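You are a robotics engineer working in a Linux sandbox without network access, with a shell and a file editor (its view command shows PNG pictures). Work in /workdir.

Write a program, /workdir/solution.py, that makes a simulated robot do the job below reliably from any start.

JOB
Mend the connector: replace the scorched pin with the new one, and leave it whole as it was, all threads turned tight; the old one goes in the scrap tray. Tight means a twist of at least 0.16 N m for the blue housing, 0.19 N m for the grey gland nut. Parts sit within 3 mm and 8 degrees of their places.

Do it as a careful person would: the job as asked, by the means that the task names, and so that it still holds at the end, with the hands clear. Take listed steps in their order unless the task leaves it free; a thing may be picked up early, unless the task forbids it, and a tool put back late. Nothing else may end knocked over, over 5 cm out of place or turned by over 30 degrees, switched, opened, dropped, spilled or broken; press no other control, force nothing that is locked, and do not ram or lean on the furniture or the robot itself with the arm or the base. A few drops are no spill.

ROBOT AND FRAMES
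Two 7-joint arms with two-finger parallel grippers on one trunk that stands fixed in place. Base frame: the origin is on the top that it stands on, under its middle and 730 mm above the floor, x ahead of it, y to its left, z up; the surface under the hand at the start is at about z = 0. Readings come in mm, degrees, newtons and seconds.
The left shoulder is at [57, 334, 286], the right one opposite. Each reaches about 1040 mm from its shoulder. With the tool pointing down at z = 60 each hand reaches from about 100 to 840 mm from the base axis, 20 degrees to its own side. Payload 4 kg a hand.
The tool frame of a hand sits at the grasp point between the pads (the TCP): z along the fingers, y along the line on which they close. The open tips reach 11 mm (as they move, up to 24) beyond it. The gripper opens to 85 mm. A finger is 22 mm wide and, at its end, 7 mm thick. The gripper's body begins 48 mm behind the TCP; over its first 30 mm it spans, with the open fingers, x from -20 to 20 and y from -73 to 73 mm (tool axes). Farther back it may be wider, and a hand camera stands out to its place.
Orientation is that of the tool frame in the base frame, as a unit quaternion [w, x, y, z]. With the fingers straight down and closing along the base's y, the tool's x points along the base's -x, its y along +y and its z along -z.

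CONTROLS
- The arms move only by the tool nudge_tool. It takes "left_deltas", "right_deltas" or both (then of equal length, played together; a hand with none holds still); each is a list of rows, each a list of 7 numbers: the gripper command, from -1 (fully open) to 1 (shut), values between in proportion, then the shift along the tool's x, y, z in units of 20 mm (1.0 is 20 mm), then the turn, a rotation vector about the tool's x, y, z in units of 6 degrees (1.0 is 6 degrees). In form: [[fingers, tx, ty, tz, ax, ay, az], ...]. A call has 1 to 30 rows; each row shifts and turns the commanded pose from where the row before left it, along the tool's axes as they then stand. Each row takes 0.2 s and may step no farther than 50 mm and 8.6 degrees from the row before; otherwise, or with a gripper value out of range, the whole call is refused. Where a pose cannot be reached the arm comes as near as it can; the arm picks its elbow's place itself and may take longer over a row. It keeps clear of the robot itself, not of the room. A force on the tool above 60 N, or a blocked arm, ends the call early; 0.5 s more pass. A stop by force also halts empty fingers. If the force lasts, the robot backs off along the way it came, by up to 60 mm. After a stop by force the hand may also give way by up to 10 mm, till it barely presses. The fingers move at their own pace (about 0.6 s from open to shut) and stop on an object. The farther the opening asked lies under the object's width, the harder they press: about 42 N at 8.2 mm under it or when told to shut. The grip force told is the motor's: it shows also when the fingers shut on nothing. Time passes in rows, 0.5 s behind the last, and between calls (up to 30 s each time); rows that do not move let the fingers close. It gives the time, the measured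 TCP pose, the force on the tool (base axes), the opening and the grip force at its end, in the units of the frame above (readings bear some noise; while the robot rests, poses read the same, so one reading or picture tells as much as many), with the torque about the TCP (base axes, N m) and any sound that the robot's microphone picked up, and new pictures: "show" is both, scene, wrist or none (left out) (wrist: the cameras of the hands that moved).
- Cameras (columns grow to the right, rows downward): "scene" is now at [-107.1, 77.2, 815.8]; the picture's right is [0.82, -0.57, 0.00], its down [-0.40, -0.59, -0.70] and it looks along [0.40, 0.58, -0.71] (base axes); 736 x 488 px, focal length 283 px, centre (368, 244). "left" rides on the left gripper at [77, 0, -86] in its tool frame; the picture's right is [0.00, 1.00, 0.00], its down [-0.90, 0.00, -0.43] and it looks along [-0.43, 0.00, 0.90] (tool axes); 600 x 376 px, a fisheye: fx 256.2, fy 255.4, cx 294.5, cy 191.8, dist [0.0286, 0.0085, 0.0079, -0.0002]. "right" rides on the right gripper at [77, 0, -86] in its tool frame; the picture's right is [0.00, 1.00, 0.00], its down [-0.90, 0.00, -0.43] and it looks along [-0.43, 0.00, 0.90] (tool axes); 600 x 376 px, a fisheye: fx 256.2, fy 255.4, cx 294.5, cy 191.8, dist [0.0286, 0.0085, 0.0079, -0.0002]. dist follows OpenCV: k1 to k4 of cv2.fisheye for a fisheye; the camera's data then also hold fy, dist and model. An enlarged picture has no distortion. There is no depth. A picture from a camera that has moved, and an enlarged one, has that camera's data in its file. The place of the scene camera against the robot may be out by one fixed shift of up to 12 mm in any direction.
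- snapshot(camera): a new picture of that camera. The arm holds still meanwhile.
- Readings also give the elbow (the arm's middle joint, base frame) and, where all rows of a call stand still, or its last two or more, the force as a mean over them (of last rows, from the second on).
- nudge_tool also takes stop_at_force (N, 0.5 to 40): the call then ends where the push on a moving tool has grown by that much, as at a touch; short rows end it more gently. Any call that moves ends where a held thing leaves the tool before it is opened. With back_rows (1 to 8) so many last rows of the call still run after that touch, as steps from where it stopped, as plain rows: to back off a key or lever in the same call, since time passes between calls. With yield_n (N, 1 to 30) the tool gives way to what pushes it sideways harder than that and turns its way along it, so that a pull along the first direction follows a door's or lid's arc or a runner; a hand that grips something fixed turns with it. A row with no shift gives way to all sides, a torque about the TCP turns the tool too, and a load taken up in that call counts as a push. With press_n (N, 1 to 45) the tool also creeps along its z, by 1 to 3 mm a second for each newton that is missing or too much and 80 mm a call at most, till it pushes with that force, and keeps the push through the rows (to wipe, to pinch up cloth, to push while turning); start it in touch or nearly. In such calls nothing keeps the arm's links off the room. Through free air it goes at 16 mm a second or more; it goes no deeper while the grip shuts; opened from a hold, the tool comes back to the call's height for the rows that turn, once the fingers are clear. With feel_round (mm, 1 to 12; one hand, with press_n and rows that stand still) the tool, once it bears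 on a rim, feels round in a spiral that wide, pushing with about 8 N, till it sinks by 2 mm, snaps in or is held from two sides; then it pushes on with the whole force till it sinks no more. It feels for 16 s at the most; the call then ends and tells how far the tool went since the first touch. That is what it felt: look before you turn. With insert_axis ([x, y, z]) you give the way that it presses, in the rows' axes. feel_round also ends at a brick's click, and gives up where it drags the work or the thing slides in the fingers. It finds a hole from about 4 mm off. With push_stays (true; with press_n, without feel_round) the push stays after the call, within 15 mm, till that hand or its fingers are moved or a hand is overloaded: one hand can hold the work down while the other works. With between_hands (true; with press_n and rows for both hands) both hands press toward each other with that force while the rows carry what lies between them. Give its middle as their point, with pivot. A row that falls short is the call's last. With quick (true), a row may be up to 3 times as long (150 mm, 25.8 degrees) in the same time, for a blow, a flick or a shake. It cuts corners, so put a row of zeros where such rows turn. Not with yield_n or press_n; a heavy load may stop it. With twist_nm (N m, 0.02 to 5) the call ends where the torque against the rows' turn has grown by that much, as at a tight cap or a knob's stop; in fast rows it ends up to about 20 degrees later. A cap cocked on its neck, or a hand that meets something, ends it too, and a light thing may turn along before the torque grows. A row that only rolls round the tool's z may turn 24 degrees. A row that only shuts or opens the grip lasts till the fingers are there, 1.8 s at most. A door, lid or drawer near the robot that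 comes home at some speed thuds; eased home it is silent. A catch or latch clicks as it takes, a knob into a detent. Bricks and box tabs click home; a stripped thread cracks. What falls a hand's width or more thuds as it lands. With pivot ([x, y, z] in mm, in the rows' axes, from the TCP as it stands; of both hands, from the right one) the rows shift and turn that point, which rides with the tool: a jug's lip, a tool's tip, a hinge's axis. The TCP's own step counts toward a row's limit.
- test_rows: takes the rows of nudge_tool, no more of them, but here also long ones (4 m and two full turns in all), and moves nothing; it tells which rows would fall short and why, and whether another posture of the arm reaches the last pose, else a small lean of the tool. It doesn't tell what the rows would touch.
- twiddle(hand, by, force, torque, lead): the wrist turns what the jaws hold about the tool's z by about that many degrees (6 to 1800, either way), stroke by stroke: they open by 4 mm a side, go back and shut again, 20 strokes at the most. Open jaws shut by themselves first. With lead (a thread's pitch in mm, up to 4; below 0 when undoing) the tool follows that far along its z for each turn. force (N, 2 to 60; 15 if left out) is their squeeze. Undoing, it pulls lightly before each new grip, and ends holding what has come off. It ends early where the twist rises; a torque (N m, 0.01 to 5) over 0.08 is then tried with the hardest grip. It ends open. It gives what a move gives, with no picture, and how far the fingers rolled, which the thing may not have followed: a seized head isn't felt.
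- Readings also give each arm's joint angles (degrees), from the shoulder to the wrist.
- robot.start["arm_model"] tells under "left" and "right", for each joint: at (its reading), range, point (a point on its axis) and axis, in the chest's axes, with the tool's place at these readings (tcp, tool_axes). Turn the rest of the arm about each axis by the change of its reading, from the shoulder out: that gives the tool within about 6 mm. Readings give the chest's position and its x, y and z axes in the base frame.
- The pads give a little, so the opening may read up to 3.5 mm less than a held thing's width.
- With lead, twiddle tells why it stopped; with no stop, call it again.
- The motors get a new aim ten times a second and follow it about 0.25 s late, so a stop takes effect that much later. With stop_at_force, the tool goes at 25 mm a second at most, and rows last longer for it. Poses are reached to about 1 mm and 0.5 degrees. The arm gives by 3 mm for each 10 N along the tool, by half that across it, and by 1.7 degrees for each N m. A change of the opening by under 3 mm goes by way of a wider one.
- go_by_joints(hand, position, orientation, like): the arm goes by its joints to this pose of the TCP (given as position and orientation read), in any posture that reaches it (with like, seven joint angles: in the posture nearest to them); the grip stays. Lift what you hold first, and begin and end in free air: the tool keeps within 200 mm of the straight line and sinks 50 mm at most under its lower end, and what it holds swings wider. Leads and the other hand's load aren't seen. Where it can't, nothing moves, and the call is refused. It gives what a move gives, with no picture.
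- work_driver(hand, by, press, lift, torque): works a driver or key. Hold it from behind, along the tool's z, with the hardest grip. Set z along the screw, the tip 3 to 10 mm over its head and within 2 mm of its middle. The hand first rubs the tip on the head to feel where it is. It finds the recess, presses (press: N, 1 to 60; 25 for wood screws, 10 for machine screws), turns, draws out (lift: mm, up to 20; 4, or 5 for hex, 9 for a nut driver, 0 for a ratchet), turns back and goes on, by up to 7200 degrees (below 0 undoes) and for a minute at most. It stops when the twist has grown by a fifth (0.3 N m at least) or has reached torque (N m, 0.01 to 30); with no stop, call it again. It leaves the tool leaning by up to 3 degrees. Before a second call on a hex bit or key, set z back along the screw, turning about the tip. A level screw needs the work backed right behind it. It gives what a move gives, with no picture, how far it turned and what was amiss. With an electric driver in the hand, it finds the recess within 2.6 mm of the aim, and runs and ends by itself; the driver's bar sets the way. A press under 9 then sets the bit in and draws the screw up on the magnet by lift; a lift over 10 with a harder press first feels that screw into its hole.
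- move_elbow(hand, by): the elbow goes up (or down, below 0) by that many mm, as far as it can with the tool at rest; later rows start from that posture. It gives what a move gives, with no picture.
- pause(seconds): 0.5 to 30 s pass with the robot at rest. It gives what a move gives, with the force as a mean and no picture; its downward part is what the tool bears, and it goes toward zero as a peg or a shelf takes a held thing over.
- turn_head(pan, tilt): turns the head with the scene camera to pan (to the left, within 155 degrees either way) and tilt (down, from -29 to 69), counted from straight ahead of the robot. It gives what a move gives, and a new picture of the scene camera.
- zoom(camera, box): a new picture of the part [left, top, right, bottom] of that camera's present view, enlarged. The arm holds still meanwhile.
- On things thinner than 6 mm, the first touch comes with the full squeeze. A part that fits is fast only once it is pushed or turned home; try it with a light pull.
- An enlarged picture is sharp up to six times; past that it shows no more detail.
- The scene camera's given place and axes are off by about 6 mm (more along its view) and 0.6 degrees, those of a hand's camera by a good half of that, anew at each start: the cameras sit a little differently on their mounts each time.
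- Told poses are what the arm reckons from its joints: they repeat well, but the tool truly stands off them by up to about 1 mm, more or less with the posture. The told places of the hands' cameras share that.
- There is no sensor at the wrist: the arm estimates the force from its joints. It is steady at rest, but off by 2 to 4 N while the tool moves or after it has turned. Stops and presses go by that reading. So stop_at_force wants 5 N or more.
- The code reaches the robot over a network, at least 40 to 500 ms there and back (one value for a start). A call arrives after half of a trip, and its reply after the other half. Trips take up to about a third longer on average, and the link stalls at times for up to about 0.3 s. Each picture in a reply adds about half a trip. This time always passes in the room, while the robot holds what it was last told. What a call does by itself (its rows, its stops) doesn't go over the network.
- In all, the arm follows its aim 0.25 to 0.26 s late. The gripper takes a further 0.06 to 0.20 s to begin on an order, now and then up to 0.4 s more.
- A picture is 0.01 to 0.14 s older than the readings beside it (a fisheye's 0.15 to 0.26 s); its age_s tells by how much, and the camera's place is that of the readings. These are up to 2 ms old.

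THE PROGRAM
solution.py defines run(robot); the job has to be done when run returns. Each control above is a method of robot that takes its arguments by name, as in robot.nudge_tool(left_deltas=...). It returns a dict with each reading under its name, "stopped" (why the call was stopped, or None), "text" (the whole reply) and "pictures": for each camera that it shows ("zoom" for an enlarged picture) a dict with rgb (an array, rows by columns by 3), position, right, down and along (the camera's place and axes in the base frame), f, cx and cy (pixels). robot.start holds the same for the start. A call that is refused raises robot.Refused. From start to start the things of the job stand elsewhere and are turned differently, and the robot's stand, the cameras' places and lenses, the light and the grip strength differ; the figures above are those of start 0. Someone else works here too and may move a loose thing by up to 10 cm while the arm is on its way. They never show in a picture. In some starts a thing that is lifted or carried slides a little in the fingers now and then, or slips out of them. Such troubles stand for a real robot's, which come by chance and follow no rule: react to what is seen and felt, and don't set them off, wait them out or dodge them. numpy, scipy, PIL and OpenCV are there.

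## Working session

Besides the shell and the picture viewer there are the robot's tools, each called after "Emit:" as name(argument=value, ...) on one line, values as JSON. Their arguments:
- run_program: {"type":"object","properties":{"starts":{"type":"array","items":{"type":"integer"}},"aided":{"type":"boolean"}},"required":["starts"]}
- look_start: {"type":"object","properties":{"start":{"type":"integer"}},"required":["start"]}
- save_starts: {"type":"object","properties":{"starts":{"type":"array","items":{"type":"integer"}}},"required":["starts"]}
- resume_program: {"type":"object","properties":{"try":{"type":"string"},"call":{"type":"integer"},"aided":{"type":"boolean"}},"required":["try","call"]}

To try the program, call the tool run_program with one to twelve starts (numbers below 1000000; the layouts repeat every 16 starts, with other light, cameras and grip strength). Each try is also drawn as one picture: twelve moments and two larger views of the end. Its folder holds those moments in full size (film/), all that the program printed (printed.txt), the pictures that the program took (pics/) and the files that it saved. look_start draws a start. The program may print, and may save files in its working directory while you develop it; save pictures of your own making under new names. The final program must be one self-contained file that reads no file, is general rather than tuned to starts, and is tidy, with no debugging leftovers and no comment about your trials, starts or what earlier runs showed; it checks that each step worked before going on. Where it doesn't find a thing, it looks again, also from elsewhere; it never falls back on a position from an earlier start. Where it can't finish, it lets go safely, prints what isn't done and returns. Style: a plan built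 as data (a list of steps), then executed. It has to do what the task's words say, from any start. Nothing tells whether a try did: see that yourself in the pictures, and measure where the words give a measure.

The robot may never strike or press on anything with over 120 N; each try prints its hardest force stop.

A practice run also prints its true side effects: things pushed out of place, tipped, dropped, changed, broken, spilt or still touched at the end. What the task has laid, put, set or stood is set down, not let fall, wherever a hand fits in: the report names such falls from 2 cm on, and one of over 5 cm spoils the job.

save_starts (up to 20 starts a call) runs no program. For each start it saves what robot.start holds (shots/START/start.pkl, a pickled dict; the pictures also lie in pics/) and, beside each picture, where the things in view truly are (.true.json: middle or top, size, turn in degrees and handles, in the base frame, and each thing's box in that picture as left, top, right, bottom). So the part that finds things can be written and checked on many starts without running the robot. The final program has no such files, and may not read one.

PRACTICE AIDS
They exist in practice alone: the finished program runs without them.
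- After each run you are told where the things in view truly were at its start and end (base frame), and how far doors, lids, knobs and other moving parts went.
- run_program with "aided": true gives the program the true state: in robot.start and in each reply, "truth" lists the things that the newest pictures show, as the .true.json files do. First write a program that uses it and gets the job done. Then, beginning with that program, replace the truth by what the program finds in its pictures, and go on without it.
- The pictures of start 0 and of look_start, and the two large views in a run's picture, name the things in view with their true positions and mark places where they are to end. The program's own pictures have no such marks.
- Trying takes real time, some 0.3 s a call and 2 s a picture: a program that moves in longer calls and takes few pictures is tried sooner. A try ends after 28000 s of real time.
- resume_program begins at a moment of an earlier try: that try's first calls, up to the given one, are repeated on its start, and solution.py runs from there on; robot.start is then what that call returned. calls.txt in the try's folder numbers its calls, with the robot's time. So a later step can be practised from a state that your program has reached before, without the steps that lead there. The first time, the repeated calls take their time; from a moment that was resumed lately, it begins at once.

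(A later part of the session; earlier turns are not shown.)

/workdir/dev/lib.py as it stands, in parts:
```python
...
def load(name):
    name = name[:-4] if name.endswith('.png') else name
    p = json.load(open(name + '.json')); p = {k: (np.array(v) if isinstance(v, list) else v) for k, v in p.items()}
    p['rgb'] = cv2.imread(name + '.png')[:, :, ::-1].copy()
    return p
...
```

```bash
cd /workdir && ls && ls dev runs && cat dev/lib.py && cat dev/e2.py
```

```text
build.sh
dev
pics
runs
shots
solution.py
start0
tmp
dev:
e1.py
e2.py
lib.py
mont.py
scan.py

runs:
002_start1
003_start1
004_start1
005_start1
006_start1
007_start1
008_start1
009_start1
010_start1
011_start1
012_start1
013_start0
013_start2
013_start3
013_start4
013_start5
013_start6
014_start3
015_start3
016_start10
016_start11
016_start12
016_start13
016_start14
016_start15
016_start3
016_start5
016_start6
016_start7
016_start8
016_start9
import json, math, time
import numpy as np, cv2
from scipy.spatial.transform import Rotation as Rot

def quat_R(q):
    return Rot.from_quat([q[1], q[2], q[3], q[0]]).as_matrix()
def R_quat(R):
    q = Rot.from_matrix(R).as_quat()
    return [float(q[3]), float(q[0]), float(q[1]), float(q[2])]
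def Rz(d): return Rot.from_euler('z', d, degrees=True).as_matrix()
def Ry(d): return Rot.from_euler('y', d, degrees=True).as_matrix()
def Rx(d): return Rot.from_euler('x', d, degrees=True).as_matrix()
DOWN = np.diag([-1., 1., -1.])
def down(yaw, pitch=0.):
    return Rz(yaw) @ DOWN @ Ry(pitch)
def grip_cmd(w): return float(np.clip(1 - 2 * w / 85., -1, 1))

LOG = open('log.txt', 'a') if not globals().get('NOLOG') else None
def say(*a):
    print(*a, file=LOG, flush=True)
class Arm:
    def __init__(s, robot, hand='left'):
        s.robot = robot; s.hand = hand; s.r = robot.start; s.g = -1.; s.n = 0
        if s.r[hand + '_grasp_force'] > 3: s.g = 1.
        else: s.g = grip_cmd(s.r[hand + '_width'])
        s.sync()
    def sync(s): s.cp, s.cR = s.p, s.R
    @property
    def p(s): return np.array(s.r[s.hand + '_position'], float)
    @property
    def R(s): return quat_R(s.r[s.hand + '_orientation'])
    @property
    def f(s): return np.array(s.r[s.hand + '_force'], float)
    @property
    def m(s): return np.array(s.r[s.hand + '_moment'], float)
    @property
    def w(s): return s.r[s.hand + '_width']
    def log(s, tag):
        r = s.r; h = s.hand; R = s.R
        yaw = math.degrees(math.atan2(-R[0, 1], R[1, 1]))
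        say(f"[{tag}] t={r['clock']:.1f} p={r[h+'_position']} yaw={yaw:.1f} tilt={np.round(np.degrees(R[:2,2]),1)} f={r[h+'_force']} mz={r[h+'_moment'][2]} w={r[h+'_width']} gf={r[h+'_grasp_force']} j7={r[h+'_joint angles'][6]}" + (" STOP" if r['stopped'] else ''))
        extra = [l for l in r['text'].split('\n') if not l.startswith(('clock', 'left_', 'right_', 'chest', 'head pan', 'left joints allow', 'right joints allow'))]
        if extra: say('     >>', ' | '.join(extra))
    def call(s, name, tag=None, **k):
        r = getattr(s.robot, name)(**k)
        if s.hand + '_position' in r: s.r = r
        s.log(tag or name)
        if name not in ('nudge_tool', 'pause'): s.sync()
        return r
    def rows(s, rows, tag='rows', **k):
        for i in range(0, len(rows), 30):
            part = [[float(x) for x in row] for row in rows[i:i + 30]]
            r = s.call('nudge_tool', tag, **{s.hand + '_deltas': part}, **k)
            for row in part:
                s.cp = s.cp + s.cR @ np.array(row[1:4]) * 20
                s.cR = s.cR @ Rot.from_rotvec(np.array(row[4:]) * 6, degrees=True).as_matrix()
            if r['stopped'] or 'press_n' in k or 'yield_n' in k:
                s.sync()
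            if r['stopped']: break
        return r
    def plan(s, p0, R0, p1, R1, g, step=30., astep=8., ease=True):
        rv = Rot.from_matrix(R0.T @ R1).as_rotvec(degrees=True)
        d = np.array(p1, float) - p0
        if np.linalg.norm(rv[:2]) < 1e-6 and np.linalg.norm(d) < 1e-6: astep = max(astep, 16)
        n = max(1, int(math.ceil(max(np.linalg.norm(d) / step, np.linalg.norm(rv) / astep))))
        w = np.ones(n)
        if ease and (np.linalg.norm(d) / n > 8 or np.linalg.norm(rv) / n > 4): w = np.r_[.5, w[1:], .5, .2, .05]
        w = w / w.sum()
        out = []; Rc = R0
        for x in w:
            out.append([g, *(Rc.T @ d * x / 20), *(rv * x / 6)])
            Rc = Rc @ Rot.from_rotvec(rv * x, degrees=True).as_matrix()
        return out
    def go(s, p=None, R=None, g=None, step=30., astep=8., tag='go', **k):
        if g is not None: s.g = g
        p = s.cp if p is None else p; R = s.cR if R is None else R
        return s.rows(s.plan(s.cp, s.cR, p, R, s.g, step, astep), tag, **k)
    def settle(s, p, R, tol=.35, n=6):
        p = np.array(p, float)
        for i in range(n):
            e = s.p - p; er = Rot.from_matrix(s.R @ R.T).as_rotvec(degrees=True)
            if np.hypot(*e[:2]) < tol and abs(e[2]) < 1 and np.linalg.norm(er) < .4: break
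            s.cp = s.cp + e * .6; s.cR = Rot.from_rotvec(er * .6, degrees=True).as_matrix() @ s.cR
            s.rows(s.plan(s.cp, s.cR, p + [0, 0, 3], R, s.g) + s.plan(p + [0, 0, 3], R, p, R, s.g), 'settle')
    def grip(s, g, tag='grip', **k):
        s.g = g
        return s.rows([[g, 0, 0, 0, 0, 0, 0]], tag, **k)
    def snap(s, cam=None):
        cam = cam or s.hand
        r = s.robot.snapshot(camera=cam); truth(r)
        return r['pictures'][cam]
    def zoom(s, box, cam=None):
        r = s.robot.zoom(camera=cam or s.hand, box=[int(round(b)) for b in box])
        return r['pictures']['zoom']

def project(pic, P):
    P = np.asarray(P, float) - np.asarray(pic['position'])
    x = P @ np.asarray(pic['right']); y = P @ np.asarray(pic['down']); z = P @ np.asarray(pic['along'])
    if pic.get('model') == 'fisheye':
        r = np.hypot(x, y); th = np.arctan2(r, z); k = pic['dist']
        td = th * (1 + k[0] * th**2 + k[1] * th**4 + k[2] * th**6 + k[3] * th**8)
        sc = td / np.maximum(r, 1e-9)
        return np.stack([pic['cx'] + pic['f'] * x * sc, pic['cy'] + pic['fy'] * y * sc], -1)
    return np.stack([pic['cx'] + pic['f'] * x / z, pic['cy'] + pic.get('fy', pic['f']) * y / z], -1)
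def ray(pic, uv):
    uv = np.asarray(uv, float)
    x = (uv[..., 0] - pic['cx']) / pic['f']; y = (uv[..., 1] - pic['cy']) / pic.get('fy', pic['f'])
    if pic.get('model') == 'fisheye':
        td = np.hypot(x, y); th = td.copy(); k = pic['dist']
        for _ in range(8): th = td / (1 + k[0] * th**2 + k[1] * th**4 + k[2] * th**6 + k[3] * th**8)
        sc = np.sin(th) / np.maximum(td, 1e-9); x, y, z = x * sc, y * sc, np.cos(th)
    else: z = np.ones_like(x)
    d = x[..., None] * np.asarray(pic['right']) + y[..., None] * np.asarray(pic['down']) + z[..., None] * np.asarray(pic['along'])
    return d / np.linalg.norm(d, axis=-1, keepdims=True)
def on_plane(pic, uv, z):
    d = ray(pic, uv); o = np.asarray(pic['position'])
    return o + d * ((z - o[2]) / d[..., 2])[..., None]
def load(name):
    name = name[:-4] if name.endswith('.png') else name
    p = json.load(open(name + '.json')); p = {k: (np.array(v) if isinstance(v, list) else v) for k, v in p.items()}
    p['rgb'] = cv2.imread(name + '.png')[:, :, ::-1].copy()
    return p
def zoom_at(a, pic, P, half, cam=None):
    u, v = project(pic, P); h, w = pic['rgb'].shape[:2]
    hw = half; hh = half
    u = np.clip(u, hw, w - hw); v = np.clip(v, hh, h - hh)
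    return a.zoom([u - hw, v - hh, u + hw, v + hh], cam)

U = np.array([1, 1, 0]) / 2**.5; V = np.array([-1, 1, 0]) / 2**.5
def truth(r, keys=('pin', 'housing', 'gland', 'clamp', 'sleeve', 'retain', 'red', 'white', 'shroud')):
    for t in r.get('truth', []) or []:
        if 'centre' in t and any(k in t['name'] for k in keys) and np.hypot(t['centre'][0] - 400, t['centre'][1] - 548) < 400 and 'module' not in t['name']:
            say('   T', t['name'], t['centre'], t['size'], t['yaw'], t['tilt'], t['foot_top_z'])
def run(robot):
    a = Arm(robot)
    W = {}
    def upd(r, tag):
        for t in r.get('truth', []):
            n = t['name']
            if 'centre' in t and any(k in n for k in ('pin', 'housing', 'gland', 'clamp', 'liner', 'shroud', 'scrap tray', 'holder')):
                old = W.get(n); W[n] = t
                if old is not None and (np.abs(np.subtract(old['centre'], t['centre'])).max() > 1.5 or abs(old['tilt'] - t['tilt']) > 1 or abs(old['yaw'] - t['yaw']) > 2):
                    say('   T', tag, n, t['centre'], t['yaw'], t['tilt'], 'rel', np.round(a.R.T @ (t['centre'] - a.p), 1))
    def look(tag): upd(robot.snapshot(camera='left'), tag)
    def pos(n): return np.array([*W[n]['centre'][:2], 0.])
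    upd(robot.start, 'start')
    R = down(-135); R2 = down(-105)
    a.go(pos('blue housing') + [0, 0, 260], down(-60)); a.go(None, R); look('over')
    C = pos('blue housing')
    def pick(n, z, R, w, zt):
        a.go(np.r_[a.cp[:2], max(zt, a.cp[2])]); a.go(pos(n) + [0, 0, zt], R, g=grip_cmd(w)); look('pre ' + n)
        P = pos(n); a.go(P + [0, 0, zt]); a.go(P + [0, 0, z + 25]); look('pre2 ' + n)
        if np.abs(pos(n) - P).max() > 3: a.go(P + [0, 0, zt]); P = pos(n); a.go(P + [0, 0, zt])
        a.go(P + [0, 0, z], step=8); a.settle(P + [0, 0, z], R, .5, 3); a.grip(1, 'grip ' + n)
    class Lost(Exception): pass
    def held(n):
        if a.w < 3:
            a.call('pause', seconds=2); look('lost'); a.go(a.cp + [0, 0, 60], g=-1); look('lost')
            say('EVENT lost', n, W[n]['centre'], W[n]['tilt']); raise Lost()
    def carry(n, P, zt, z, R, w, slow=20):
        a.go(np.r_[a.cp[:2], zt], step=8, tag='lift'); held(n); look('lifted'); a.go(P + [0, 0, zt], R, step=20, tag='carry'); held(n)
        if zt - z > slow + 10: look('carried')
        a.go(P + [0, 0, z + slow]); held(n); a.settle(P + [0, 0, z + slow], R, .5, 3); held(n); look('above')
        a.go(P + [0, 0, z - 5], step=3, stop_at_force=8, tag='down ' + n); say('     dz', n.split()[-1], round(a.p[2] - z, 1)); held(n)
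        if w: a.grip(grip_cmd(w)); look('released')
    def turn(deg, dz, step=8., **k):
        n = int(math.ceil(abs(deg) / step))
        a.rows([[a.g, 0, 0, dz / n / 20, 0, 0, deg / n / 6]] * n, f'turn {deg}', **k)
    def job(n, zp, R0, w, zt, P, z, R, slow=20, **k):
        for i in range(3):
            try:
                if i or not k.get('have'): pick(n, zp if not i else W[n]['foot_top_z'][0] + k['h'], R0, w, zt)
                carry(n, P, zt, z, R, w, slow); return
            except Lost:
                if W[n]['tilt'] > 5: raise
    try:
        pick('blue housing', 124, R, 80, 200); a.grip(grip_cmd(68)); turn(130, 0, 20)
        for i in range(3):
            a.grip(1); turn(-260 if i < 2 else -240, -2.1, twist_nm=.5)
            if i < 2: a.grip(grip_cmd(68)); turn(260, 0, 20); a.settle(C + [0, 0, 124 + 2.1 * (i + 1)], a.cR, .5, 3)
        look('undone'); R3 = a.cR
        job('blue housing', 0, R3, 80, 195, C + U * 200 - V * 30, 68, R3, have=True, h=58)
        job('white liner' if 'white liner' in W else 'blue shroud', 112, R, 62, 150, C + U * 125 + V * 55, 39, R, h=29)
        job('red pin keeper' if 'red pin keeper' in W else 'blue shroud', 120, R2, 24, 145, C + U * 115 - V * 55, 52, R2, h=42)
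        S = C + 13 * np.array([math.cos(math.radians(75)), math.sin(math.radians(75)), 0])
        pick('scorched pin', 104, R2, 22, 140)
        a.go(S + [0, 0, 155], step=6); held('scorched pin'); look('lifted')
        T = pos('scrap tray') + [0, 0, 14]
        a.go(T + [0, 0, 150], down(-135)); held('scorched pin'); look('carried')
        T = pos('scrap tray') + [0, 0, 14]
        Rt = down(-225, 62)
        tip = T - V * 26 + [0, 0, 6]
        a.go(tip - Rt[:, 2] * 72 + [0, 0, 90], Rt); held('scorched pin')
        a.go(tip - Rt[:, 2] * 72, Rt, step=10); held('scorched pin'); look('tray')
        a.grip(grip_cmd(25)); a.go(a.cp + [0, 0, 90]); a.go(T + [0, 0, 150], R); look('released')
        job('new pin', 84, R2, 22, 155, S, 104, R2, 48, h=72)
        job('red pin keeper', 52, down(W['red pin keeper']['yaw'] + 30), 24, 145, C, 120, R2, h=42)
        job('white liner', 39, R, 62, 150, C, 112, R, h=29)
        job('blue housing', 68, R, 72, 195, C, 130, R, 62, h=58)
    except Lost: pass
    a.go(np.r_[a.cp[:2], 250]); look('end')
```

View /workdir/start0/pics/000_left.png

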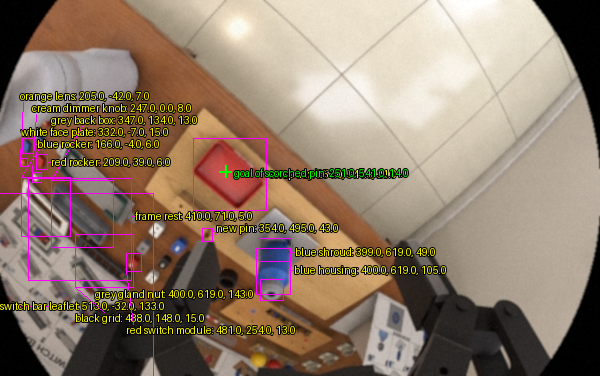

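```bash
cd /workdir && cat dev/mont.py && ls runs/016_start8/pics | head -100 | tr '\n' ' ' && cat runs/016_start8/log.txt | cut -c1-220 | head -80; ls runs/016_start8 runs/016_start8/film
```

```text
import sys,cv2,numpy as np
out=sys.argv[1]; cols=int(sys.argv[2]); size=int(sys.argv[3]); fs=sys.argv[4:]
ims=[]
for f in fs:
    i=cv2.imread(f); h,w=i.shape[:2]; s=size/max(h,w)
    i=cv2.resize(i,None,fx=s,fy=s,interpolation=cv2.INTER_AREA if s<1 else cv2.INTER_CUBIC)
    cv2.putText(i,'/'.join(f.split('/')[-3::2])[:-4],(3,14),0,0.45,(0,255,0),1)
    ims.append(i)
H=max(i.shape[0] for i in ims); W=max(i.shape[1] for i in ims)
rows=(len(ims)+cols-1)//cols
c=np.zeros((rows*H,cols*W,3),np.uint8)
for k,i in enumerate(ims): c[k//cols*H:k//cols*H+i.shape[0],k%cols*W:k%cols*W+i.shape[1]]=i
cv2.imwrite(out,c)
000_left.json 000_left.png 000_right.json 000_right.png 000_scene.json 000_scene.png 003_left.json 003_left.png 007_left.json 007_left.png 011_left.json 011_left.png 041_left.json 041_left.png 043_left.json 043_left.png 046_left.json 046_left.png 049_left.json 049_left.png 053_left.json 053_left.png 057_left.json 057_left.png 060_left.json 060_left.png 065_left.json 065_left.png 067_left.json 067_left.png 071_left.json 071_left.png 075_left.json 075_left.png 078_left.json 078_left.png 082_left.json 082_left.png 090_left.json 090_left.png 092_left.json 092_left.png 098_left.json 098_left.png 102_left.json 102_left.png 105_left.json 105_left.png 108_left.json 108_left.png 114_left.json 114_left.png 117_left.json 117_left.png 120_left.json 120_left.png 125_left.json 125_left.png 129_left.json 129_left.png 132_left.json 132_left.png 138_left.json 138_left.png 142_left.json 142_left.png 146_left.json 146_left.png 149_left.json 149_left.png 152_left.json 152_left.png 160_left.json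 160_left.png 167_left.json 167_left.png 170_left.json 170_left.png 174_left.json 174_left.png 177_left.json 177_left.png 181_left.json 181_left.png 184_left.json 184_left.png 188_left.json 188_left.png 191_left.json 191_left.png 195_left.json 195_left.png 198_left.json 198_left.png 203_left.json 203_left.png 210_left.json 210_left.png 213_left.json 213_left.png [go] t=2.8 p=[400.6, 547.6, 260.1] yaw=-60.3 tilt=[-0.  -0.3] f=[-3.0, -4.8, 0.7] mz=0.04 w=85.2 gf=0.0 j7=-75.0
[go] t=5.0 p=[400.5, 547.7, 260.0] yaw=-135.1 tilt=[-0.2 -0.2] f=[-6.9, -3.7, 0.8] mz=0.09 w=85.2 gf=0.0 j7=-15.2
[go] t=6.0 p=[400.5, 547.7, 260.0] yaw=-135.1 tilt=[-0.2 -0.2] f=[-6.9, -3.6, 0.1] mz=0.07 w=85.2 gf=0.1 j7=-15.3
[go] t=7.6 p=[400.0, 547.6, 199.3] yaw=-135.1 tilt=[-0.2 -0.2] f=[-4.9, -3.5, 2.9] mz=0.22 w=80.5 gf=0.0 j7=-16.0
[go] t=8.6 p=[400.1, 547.7, 199.8] yaw=-135.1 tilt=[-0.1 -0. ] f=[-5.2, -3.1, 2.4] mz=0.19 w=80.5 gf=0.0 j7=-16.0
[go] t=10.2 p=[400.5, 547.8, 148.8] yaw=-135.1 tilt=[-0.2 -0.2] f=[-6.1, -4.7, 2.1] mz=0.25 w=80.5 gf=0.0 j7=-16.8
[go] t=11.8 p=[399.9, 547.5, 124.1] yaw=-135.1 tilt=[-0.2 -0.2] f=[-5.8, -5.8, 2.8] mz=0.23 w=80.5 gf=0.1 j7=-17.2
[settle] t=12.8 p=[400.1, 548.7, 124.0] yaw=-135.1 tilt=[-0.2 -0.2] f=[-5.7, -4.6, 0.4] mz=0.15 w=80.5 gf=0.1 j7=-17.1
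[settle] t=13.8 p=[400.2, 547.6, 124.3] yaw=-135.1 tilt=[0.3 0.1] f=[-5.6, -5.5, 2.2] mz=0.07 w=80.5 gf=0.0 j7=-17.3
[grip blue housing] t=15.5 p=[399.7, 548.1, 124.6] yaw=-135.0 tilt=[0.3 0.2] f=[-5.8, -4.5, 0.8] mz=0.03 w=54.8 gf=32.2 j7=-17.2
[grip] t=16.7 p=[400.1, 547.7, 124.6] yaw=-135.0 tilt=[0.3 0.2] f=[-5.7, -5.0, 0.3] mz=0.01 w=68.0 gf=0.0 j7=-17.3
[turn 130] t=19.2 p=[400.2, 547.7, 123.7] yaw=95.3 tilt=[0.2 0.3] f=[-4.3, -3.9, 0.2] mz=0.23 w=68.0 gf=0.0 j7=61.5
[grip] t=20.9 p=[399.5, 548.1, 124.5] yaw=95.1 tilt=[0.1 0.2] f=[-7.6, -6.8, 2.3] mz=0.2 w=54.0 gf=31.6 j7=61.9
[turn -260] t=29.5 p=[399.4, 548.0, 126.7] yaw=-28.5 tilt=[-0.3 -0.1] f=[0.5, 3.9, -2.7] mz=-0.11 w=54.0 gf=31.4 j7=-132.0
[turn -260] t=30.7 p=[399.4, 548.0, 126.9] yaw=-5.0 tilt=[-0.  -0.1] f=[-1.0, 2.3, -2.7] mz=-0.05 w=54.0 gf=31.5 j7=-151.6
[grip] t=31.7 p=[400.1, 548.2, 127.6] yaw=-5.0 tilt=[0.5 0.2] f=[1.7, 1.1, -0.6] mz=-0.11 w=68.0 gf=0.0 j7=-151.6
[turn 260] t=36.2 p=[399.9, 547.7, 128.0] yaw=95.1 tilt=[0.2 0. ] f=[-2.4, -0.8, 2.2] mz=0.06 w=68.0 gf=0.0 j7=52.1
[settle] t=37.3 p=[400.0, 547.8, 126.5] yaw=95.3 tilt=[0.2 0. ] f=[-3.0, -0.8, 0.9] mz=0.01 w=68.0 gf=0.1 j7=52.0
[grip] t=39.0 p=[399.7, 547.8, 126.8] yaw=95.3 tilt=[ 0. -0.] f=[-5.0, -1.6, 2.0] mz=-0.03 w=54.8 gf=31.7 j7=52.1
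[turn -260] t=45.6 p=[399.3, 548.1, 128.8] yaw=-28.4 tilt=[-0.1  0. ] f=[-0.3, 2.7, -2.9] mz=0.09 w=54.8 gf=31.8 j7=-155.2
[turn -260] t=46.8 p=[399.2, 548.0, 129.0] yaw=-4.8 tilt=[0. 0.] f=[-0.9, 0.9, -1.2] mz=-0.04 w=54.8 gf=32.0 j7=-168.1
[grip] t=47.9 p=[400.4, 548.4, 130.0] yaw=-4.8 tilt=[0. 0.] f=[0.8, 0.2, 0.3] mz=0.01 w=68.0 gf=0.0 j7=-168.0
[turn 260] t=52.5 p=[400.3, 548.0, 130.0] yaw=95.1 tilt=[0.2 0.3] f=[-3.1, -2.1, 1.7] mz=0.09 w=68.0 gf=0.0 j7=53.6
[settle] t=53.5 p=[400.5, 547.9, 129.0] yaw=95.3 tilt=[-0.2 -0. ] f=[-4.3, -1.6, 2.5] mz=0.05 w=68.0 gf=0.1 j7=53.7
[settle] t=54.5 p=[399.3, 547.6, 127.6] yaw=94.8 tilt=[-0.2 -0. ] f=[-3.3, -1.1, 2.3] mz=-0.02 w=68.0 gf=0.1 j7=54.1
[settle] t=55.6 p=[400.3, 548.3, 128.5] yaw=94.8 tilt=[-0.2 -0. ] f=[-3.3, -2.1, 2.4] mz=-0.01 w=68.0 gf=0.1 j7=54.3
[grip] t=57.3 p=[399.4, 548.1, 129.0] yaw=95.3 tilt=[-0.   0.2] f=[-4.4, -1.9, 4.9] mz=-0.05 w=54.0 gf=31.7 j7=53.8
[turn -240] t=64.3 p=[400.1, 548.3, 131.4] yaw=-24.8 tilt=[ 0.1 -0. ] f=[4.7, 1.3, -2.4] mz=0.03 w=54.0 gf=31.9 j7=-153.2
   T undone blue housing [400.0, 548.0, 112.0] -95.0 0 rel [ 0.  -0.3 19.4]
   T undone grey gland nut [400.0, 548.0, 150.0] -95.0 0 rel [ -0.1  -0.3 -18.6]
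[lift] t=66.9 p=[400.2, 548.2, 196.7] yaw=-24.8 tilt=[ 0.2 -0. ] f=[2.6, 1.7, -2.8] mz=-0.12 w=54.0 gf=31.8 j7=-147.5
   T lifted blue housing [400.0, 548.0, 177.0] -95.0 0 rel [ 0.2 -0.3 19.7]
   T lifted grey gland nut [400.0, 548.0, 215.0] -95.0 0 rel [  0.   -0.2 -18.3]
[carry] t=70.5 p=[562.4, 668.3, 196.0] yaw=-24.8 tilt=[ 0.1 -0.1] f=[3.3, 1.8, -3.3] mz=-0.09 w=54.0 gf=31.3 j7=-139.3
   T carried blue housing [562.0, 669.0, 177.0] -95.0 0 rel [ 0.7  0.5 19. ]
   T carried grey gland nut [562.0, 669.0, 215.0] -95.0 0 rel [  0.6   0.4 -19. ]
[go] t=72.7 p=[562.1, 668.9, 89.6] yaw=-24.8 tilt=[ 0.1 -0. ] f=[2.8, 2.3, -1.9] mz=-0.07 w=54.0 gf=31.7 j7=-143.4
[settle] t=73.7 p=[562.6, 667.8, 88.2] yaw=-24.8 tilt=[ 0.1 -0. ] f=[3.7, 0.9, -2.8] mz=0.02 w=54.0 gf=32.0 j7=-143.5
   T above blue housing [563.0, 668.0, 69.0] -95.0 0 rel [-0.2  0.3 19.2]
   T above grey gland nut [563.0, 668.0, 107.0] -95.0 0 rel [ -0.3   0.4 -18.8]
[down blue housing] t=76.7 p=[563.2, 668.6, 68.5] yaw=-24.8 tilt=[ 0.1 -0. ] f=[-0.3, -0.3, 1.1] mz=0.17 w=54.0 gf=31.6 j7=-143.7 STOP
     >> stopped in row 9 (left hand): the force on the tool changed by as much as was asked; the commanded pose now lies on the row's line, as far along as the tool got
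     dz housing 0.5
[grip] t=77.9 p=[563.3, 668.6, 68.4] yaw=-24.8 tilt=[ 0.1 -0. ] f=[0.4, -0.2, 1.0] mz=0.16 w=80.0 gf=0.0 j7=-143.7
   T released blue housing [563.0, 669.0, 49.0] -95.0 0 rel [ 0.5  0.2 19.4]
   T released grey gland nut [563.0, 669.0, 87.0] -95.0 0 rel [  0.4   0.2 -18.6]
[go] t=79.9 p=[563.2, 668.3, 149.4] yaw=-24.8 tilt=[ 0.1 -0. ] f=[-0.1, -0.4, 0.4] mz=-0.22 w=80.5 gf=0.1 j7=-141.0
[go] t=84.0 p=[398.9, 548.8, 149.6] yaw=-135.3 tilt=[0.2 0.2] f=[-3.0, -2.0, 2.3] mz=-0.15 w=62.5 gf=0.1 j7=-59.9
[go] t=84.9 p=[399.0, 548.8, 149.4] yaw=-135.2 tilt=[0.2 0.2] f=[-3.5, -2.1, 2.2] mz=-0.13 w=62.5 gf=0.1 j7=-59.9
[go] t=86.4 p=[399.6, 548.0, 136.4] yaw=-135.2 tilt=[0.1 0. ] f=[-3.6, -1.9, 0.9] mz=0.06 w=62.0 gf=0.0 j7=-60.9
[go] t=88.0 p=[399.6, 548.0, 112.2] yaw=-135.2 tilt=[0.1 0. ] f=[-4.5, -1.4, 3.3] mz=0.03 w=62.0 gf=0.1 j7=-63.2
[grip white liner] t=89.5 p=[399.6, 548.0, 112.2] yaw=-135.2 tilt=[0.1 0. ] f=[-4.1, -1.1, 3.6] mz=0.01 w=41.5 gf=31.5 j7=-63.2
[lift] t=91.1 p=[399.4, 548.4, 149.5] yaw=-135.2 tilt=[0.2 0.2] f=[-5.0, -0.5, 1.1] mz=-0.23 w=41.5 gf=31.4 j7=-59.6
   T lifted white liner [400.0, 549.0, 136.0] -135.0 0 rel [ 0.8  0.  13.5]
   T lifted black cord clamp [400.0, 549.0, 157.0] -135.0 1 rel [ 0.9 -0.  -7.5]
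[carry] t=93.9 p=[449.2, 675.8, 149.7] yaw=-135.3 tilt=[0.2 0.2] f=[-4.4, -2.3, 2.3] mz=-0.01 w=41.5 gf=31.6 j7=-42.5
   T carried white liner [449.0, 676.0, 136.0] -135.0 0 rel [-0.1 -0.3 13.7]
   T carried black cord clamp [449.0, 676.0, 157.0] -135.0 1 rel [ 0.  -0.3 -7.3]
[go] t=96.1 p=[448.6, 675.6, 58.6] yaw=-135.2 tilt=[0.1 0. ] f=[-4.3, -2.0, 2.2] mz=0.03 w=41.5 gf=31.3 j7=-46.8
[settle] t=97.2 p=[449.4, 675.0, 58.9] yaw=-135.2 tilt=[0.1 0. ] f=[-3.9, -0.9, 2.7] mz=-0.01 w=41.5 gf=31.3 j7=-46.8
   T above white liner [450.0, 675.0, 45.0] -135.0 0 rel [ 0.4  0.4 13.9]
   T above black cord clamp [450.0, 675.0, 66.0] -135.0 1 rel [ 0.4  0.4 -7.1]
[down white liner] t=100.1 p=[449.8, 675.2, 39.0] yaw=-135.3 tilt=[0.1 0. ] f=[-1.4, -1.2, -1.7] mz=0.12 w=41.5 gf=31.8 j7=-47.8 STOP
     >> stopped in row 9 (left hand): the force on the tool changed by as much as was asked; the commanded pose now lies on the row's line, as far along as the tool got
     dz liner 0.0
[grip] t=101.3 p=[449.8, 675.2, 38.9] yaw=-135.3 tilt=[0.1 0. ] f=[-1.5, -1.4, -1.1] mz=0.1 w=62.5 gf=0.1 j7=-47.8
   T released white liner [450.0, 675.0, 25.0] -135.0 0 rel [-0.   0.3 13.9]
   T released black cord clamp [450.0, 675.0, 46.0] -135.0 0 rel [ 0.   0.3 -7.1]
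[go] t=103.5 p=[449.6, 675.8, 144.7] yaw=-135.2 tilt=[0.1 0. ] f=[-0.8, -2.0, -2.6] mz=-0.14 w=62.5 gf=0.1 j7=-42.4
[go] t=105.7 p=[400.6, 547.4, 144.6] yaw=-104.8 tilt=[-0.2  0.3] f=[0.5, 0.4, -1.8] mz=-0.14 w=23.5 gf=0.0 j7=-85.6
[go] t=106.7 p=[400.7, 547.5, 144.5] yaw=-104.8 tilt=[-0.3  0.2] f=[0.9, -0.1, -1.8] mz=-0.13 w=23.5 gf=0.1 j7=-85.6
[go] t=107.5 p=[400.7, 547.5, 144.5] yaw=-104.8 tilt=[-0.3  0.2] f=[1.3, 0.0, -2.0] mz=-0.15 w=23.5 gf=0.1 j7=-85.6
[go] t=109.1 p=[400.0, 547.2, 119.7] yaw=-104.8 tilt=[-0.3  0.2] f=[0.6, -0.1, -1.2] mz=-0.1 w=23.5 gf=0.0 j7=-88.1
[settle] t=110.1 p=[400.8, 547.9, 120.2] yaw=-104.8 tilt=[-0.  -0.3] f=[0.5, 0.2, 0.0] mz=-0.14 w=23.5 gf=0.0 j7=-87.5
[settle] t=111.1 p=[399.3, 548.2, 120.5] yaw=-104.8 tilt=[-0.  -0.2] f=[1.8, -0.6, -1.9] mz=-0.22 w=23.5 gf=0.1 j7=-87.4
[settle] t=112.1 p=[400.9, 548.3, 119.5] yaw=-105.2 tilt=[-0.3  0.2] f=[-0.2, 0.1, -1.4] mz=-0.25 w=23.5 gf=0.1 j7=-87.5
[grip red pin keeper] t=113.3 p=[400.7, 548.4, 119.6] yaw=-105.2 tilt=[-0.2  0.3] f=[0.2, 0.7, -0.2] mz=-0.24 w=10.0 gf=31.8 j7=-87.5
[lift] t=114.8 p=[399.9, 547.7, 144.4] yaw=-105.2 tilt=[-0.1  0.2] f=[0.2, -0.7, -1.8] mz=-0.2 w=10.0 gf=32.0 j7=-85.7
   T lifted red pin keeper [400.0, 547.0, 116.0] -135.0 1 rel [-0.7  0.4 28.4]
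[carry] t=117.7 p=[521.1, 590.4, 145.4] yaw=-105.2 tilt=[-0.   0.3] f=[0.9, 0.4, -1.4] mz=-0.26 w=10.0 gf=31.6 j7=-80.2
runs/016_start8:
calls.txt
film
film.png
log.txt
pics
printed.txt
solution.py

runs/016_start8/film:
00_0s.png
01_16s.png
02_36s.png
03_64s.png
04_84s.png
05_101s.png
06_113s.png
07_133s.png
08_158s.png
09_188s.png
10_222s.png
11_262s.png
```

```bash
cd /workdir && for d in runs/003_start1 runs/004_start1 runs/006_start1 runs/007_start1 runs/009_start1 runs/010_start1 runs/011_start1; do echo $d; ls $d/pics | grep png | tr '\n' ' '; echo; done; ls shots/0 shots/0/pics; python3 -c "
import json
t=json.load(open('shots/1/pics/000_left.true.json'))
for x in (t if isinstance(t,list) else t.get('things',t)): print(x)
" | cut -c1-330 | head -40
```

```text
runs/003_start1
000_left.png 000_right.png 000_scene.png 002_left.png 004_left.png 005_zoom.png 009_left.png 010_zoom.png 011_zoom.png 
runs/004_start1
000_left.png 000_right.png 000_scene.png 004_left.png 005_zoom.png 006_zoom.png 007_zoom.png 008_zoom.png 009_zoom.png 011_left.png 012_zoom.png 013_zoom.png 
runs/006_start1
000_left.png 000_right.png 000_scene.png 028_left.png 029_zoom.png 031_left.png 032_zoom.png 035_left.png 036_zoom.png 
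runs/007_start1
049_left.png 050_zoom.png 054_left.png 055_zoom.png 
runs/009_start1
055_left.png 056_zoom.png 059_left.png 060_zoom.png 068_left.png 069_zoom.png 072_left.png 073_zoom.png 077_left.png 078_zoom.png 
runs/010_start1
089_left.png 090_zoom.png 097_left.png 098_zoom.png 102_left.png 103_zoom.png 111_left.png 112_zoom.png 116_left.png 119_left.png 136_left.png 137_zoom.png 
runs/011_start1
142_left.png 143_zoom.png 159_left.png 160_zoom.png 175_left.png 176_zoom.png 189_left.png 190_zoom.png 193_left.png 194_zoom.png 
shots/0:
pics
start.pkl

shots/0/pics:
000_left.json
000_left.png
000_left.true.json
000_right.json
000_right.png
000_right.true.json
000_scene.json
000_scene.png
000_scene.true.json
{'name': 'new pin', 'centre': [354.0, 424.0, 43.0], 'size': [12.0, 12.0, 62.0], 'yaw': -135.0, 'tilt': 0, 'foot_top_z': [12.0, 74.0], 'box': [246, 112, 256, 121]}
{'name': 'black cord clamp', 'centre': [400.0, 548.0, 119.0], 'size': [42.0, 42.0, 19.0], 'yaw': -135.0, 'tilt': 0, 'foot_top_z': [109.0, 128.0], 'box': [336, 159, 345, 167]}
{'name': 'blue shroud', 'centre': [399.0, 548.0, 49.0], 'size': [56.0, 57.0, 50.0], 'yaw': -135.0, 'tilt': 0, 'foot_top_z': [24.0, 74.0], 'box': [314, 127, 347, 151]}
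{'name': 'blue housing', 'centre': [400.0, 548.0, 105.0], 'size': [55.0, 55.0, 78.0], 'yaw': -135.0, 'tilt': 0, 'foot_top_z': [66.0, 144.0], 'box': [314, 128, 357, 176]}
{'name': 'grey gland nut', 'centre': [400.0, 548.0, 143.0], 'size': [35.0, 35.0, 19.0], 'yaw': -135.0, 'tilt': 0, 'foot_top_z': [134.0, 153.0], 'box': [326, 147, 355, 176]}
{'name': 'scrap', 'top': [251.0, 470.0, 14.0], 'size': [104.0, 74.0], 'yaw': -135.0}
{'name': 'steel holder', 'centre': [400.0, 548.0, 28.0], 'size': [120.0, 120.0, 36.0], 'yaw': -135.0, 'tilt': 0, 'foot_top_z': [10.0, 46.0], 'box': [279, 90, 378, 186]}
{'name': 'repair work board', 'centre': [400.0, 548.0, 20.0], 'size': [540.0, 214.0, 40.0], 'yaw': -135.0, 'tilt': 0, 'foot_top_z': [0.0, 40.0], 'box': [171, -8, 445, 254]}
{'name': 'scrap tray', 'centre': [251.0, 470.0, 21.0], 'size': [110.0, 80.0, 22.0], 'yaw': -135.0, 'tilt': 0, 'foot_top_z': [10.0, 32.0], 'box': [237, 10, 324, 90]}
{'name': 'black skirt ring', 'centre': [509.0, 431.0, 14.0], 'size': [44.0, 44.0, 27.0], 'yaw': -135.0, 'tilt': 0, 'foot_top_z': [0.0, 27.0], 'box': [252, 182, 276, 209]}
{'name': 'brass lamp shell', 'centre': [460.0, 382.0, 13.0], 'size': [29.0, 35.0, 25.0], 'yaw': -135.0, 'tilt': 0, 'foot_top_z': [0.0, 25.0], 'box': [226, 162, 244, 181]}
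{'name': 'blue switch module', 'centre': [417.0, 332.0, 13.0], 'size': [22.0, 36.0, 26.0], 'yaw': -135.0, 'tilt': 0, 'foot_top_z': [0.0, 26.0], 'box': [195, 139, 218, 162]}
{'name': 'switch bar leaflet', 'centre': [513.0, -103.0, 133.0], 'size': [420.0, 193.0, 265.0], 'yaw': -135.0, 'tilt': 0, 'foot_top_z': [0.0, 265.0], 'box': [-11, 91, 154, 361]}
{'name': 'grey back box', 'centre': [346.0, 64.0, 13.0], 'size': [174.0, 56.0, 26.0], 'yaw': -135.0, 'tilt': 0, 'foot_top_z': [0.0, 26.0], 'box': [51, 75, 132, 166]}
{'name': 'white outlet module', 'centre': [375.0, 290.0, 11.0], 'size': [22.0, 36.0, 21.0], 'yaw': -135.0, 'tilt': 0, 'foot_top_z': [0.0, 21.0], 'box': [172, 116, 195, 140]}
{'name': 'black skirt ring', 'centre': [562.0, 378.0, 14.0], 'size': [44.0, 44.0, 27.0], 'yaw': -135.0, 'tilt': 0, 'foot_top_z': [0.0, 27.0], 'box': [227, 206, 251, 231]}
```

```bash
cd /workdir && python3 dev/mont.py tmp/m1.png 4 450 runs/016_start8/pics/{003,007,011,041,049,057,060,065,075,090,092,098,102,108,114,117,129,132,146,152}_left.png
```

```text
(no output)
```

View /workdir/tmp/m1.png

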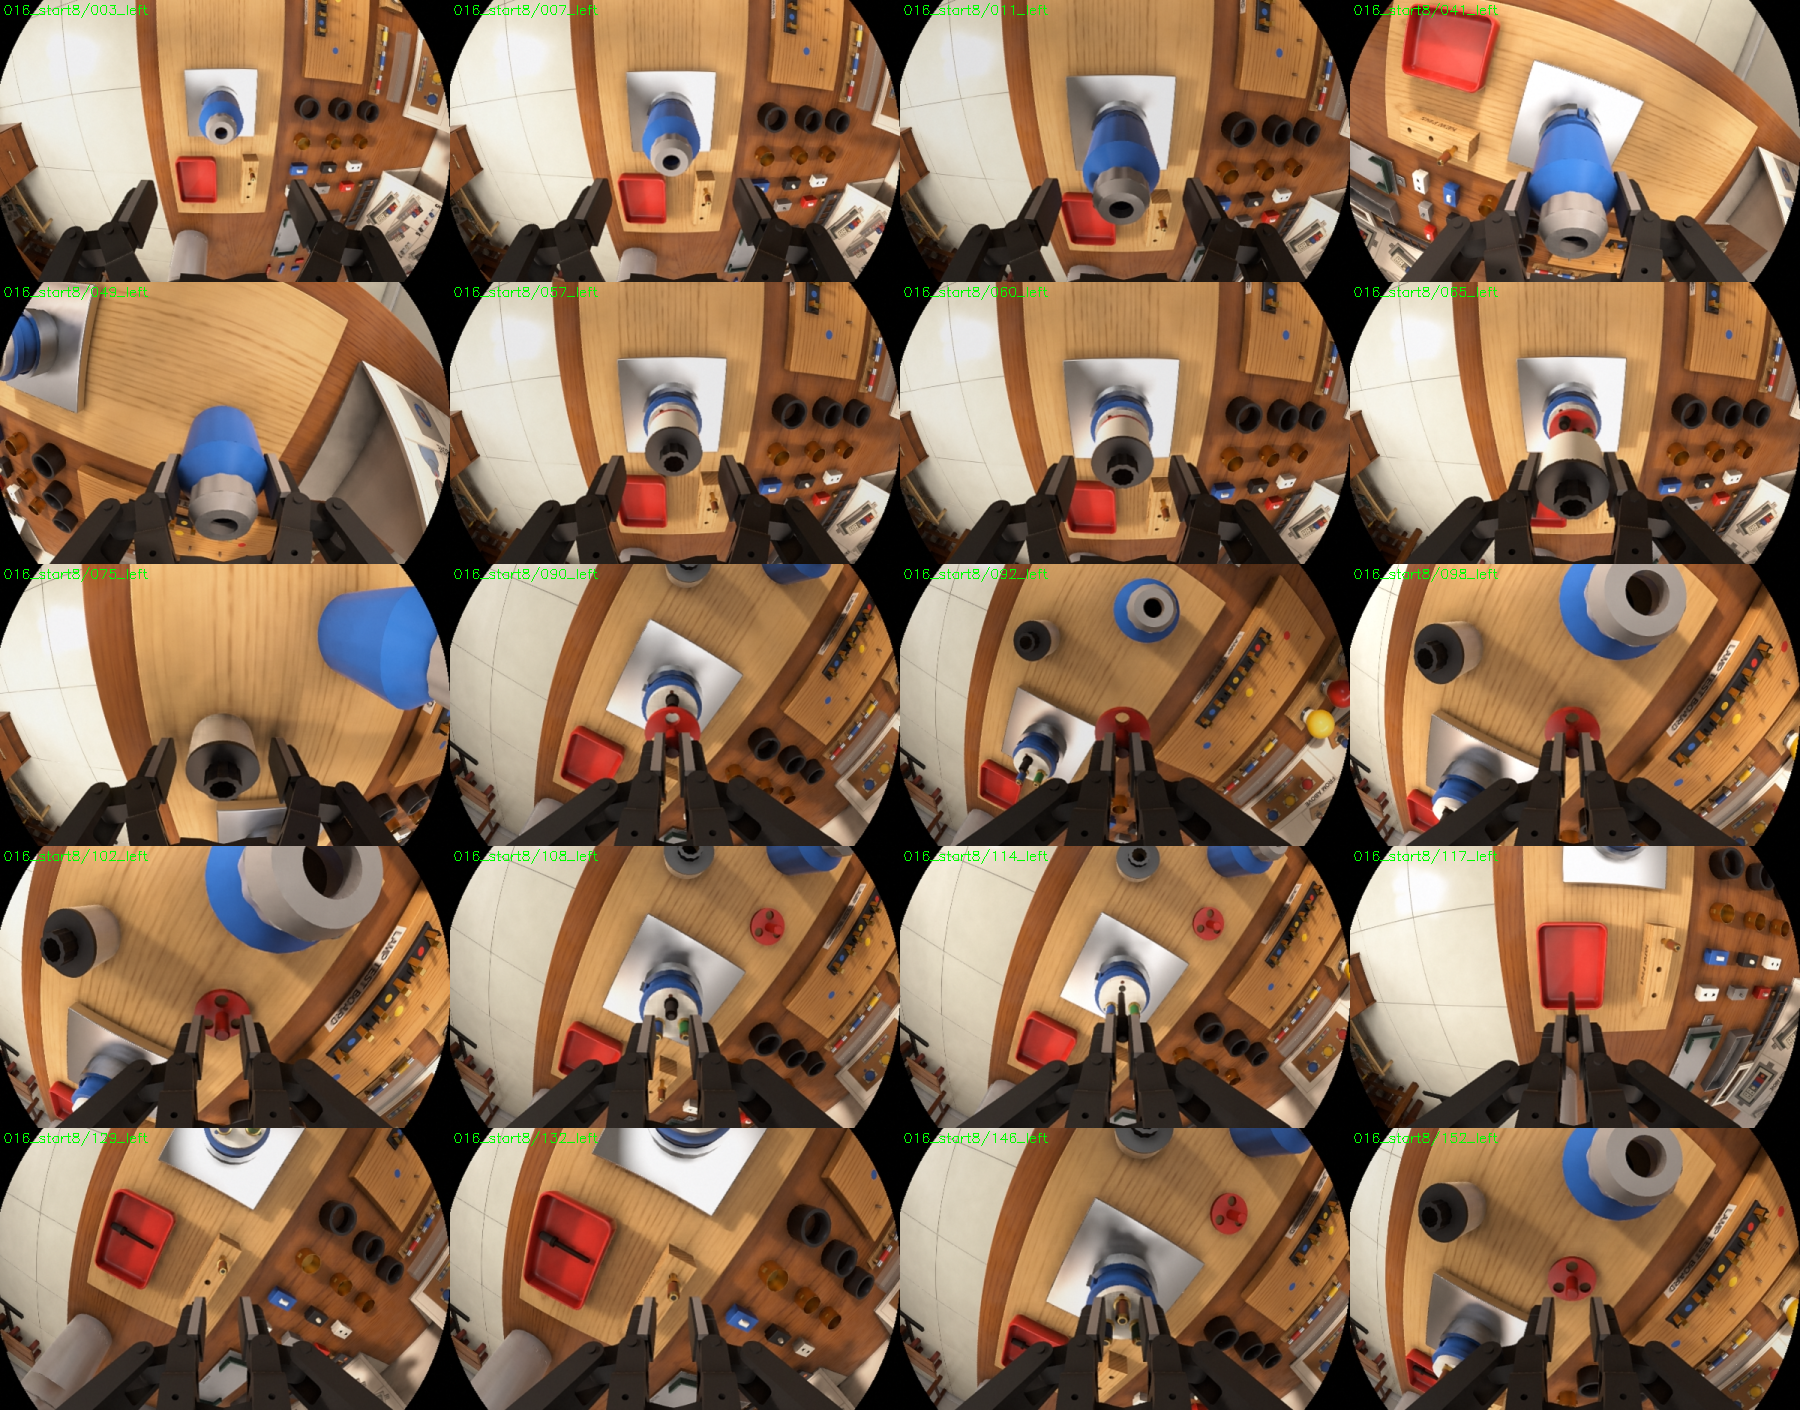

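```bash
cd /workdir && python3 dev/mont.py tmp/m2.png 5 380 runs/003_start1/pics/*zoom.png runs/004_start1/pics/*zoom.png runs/006_start1/pics/*zoom.png runs/007_start1/pics/*zoom.png runs/009_start1/pics/*zoom.png
```

```text
(no output)
```

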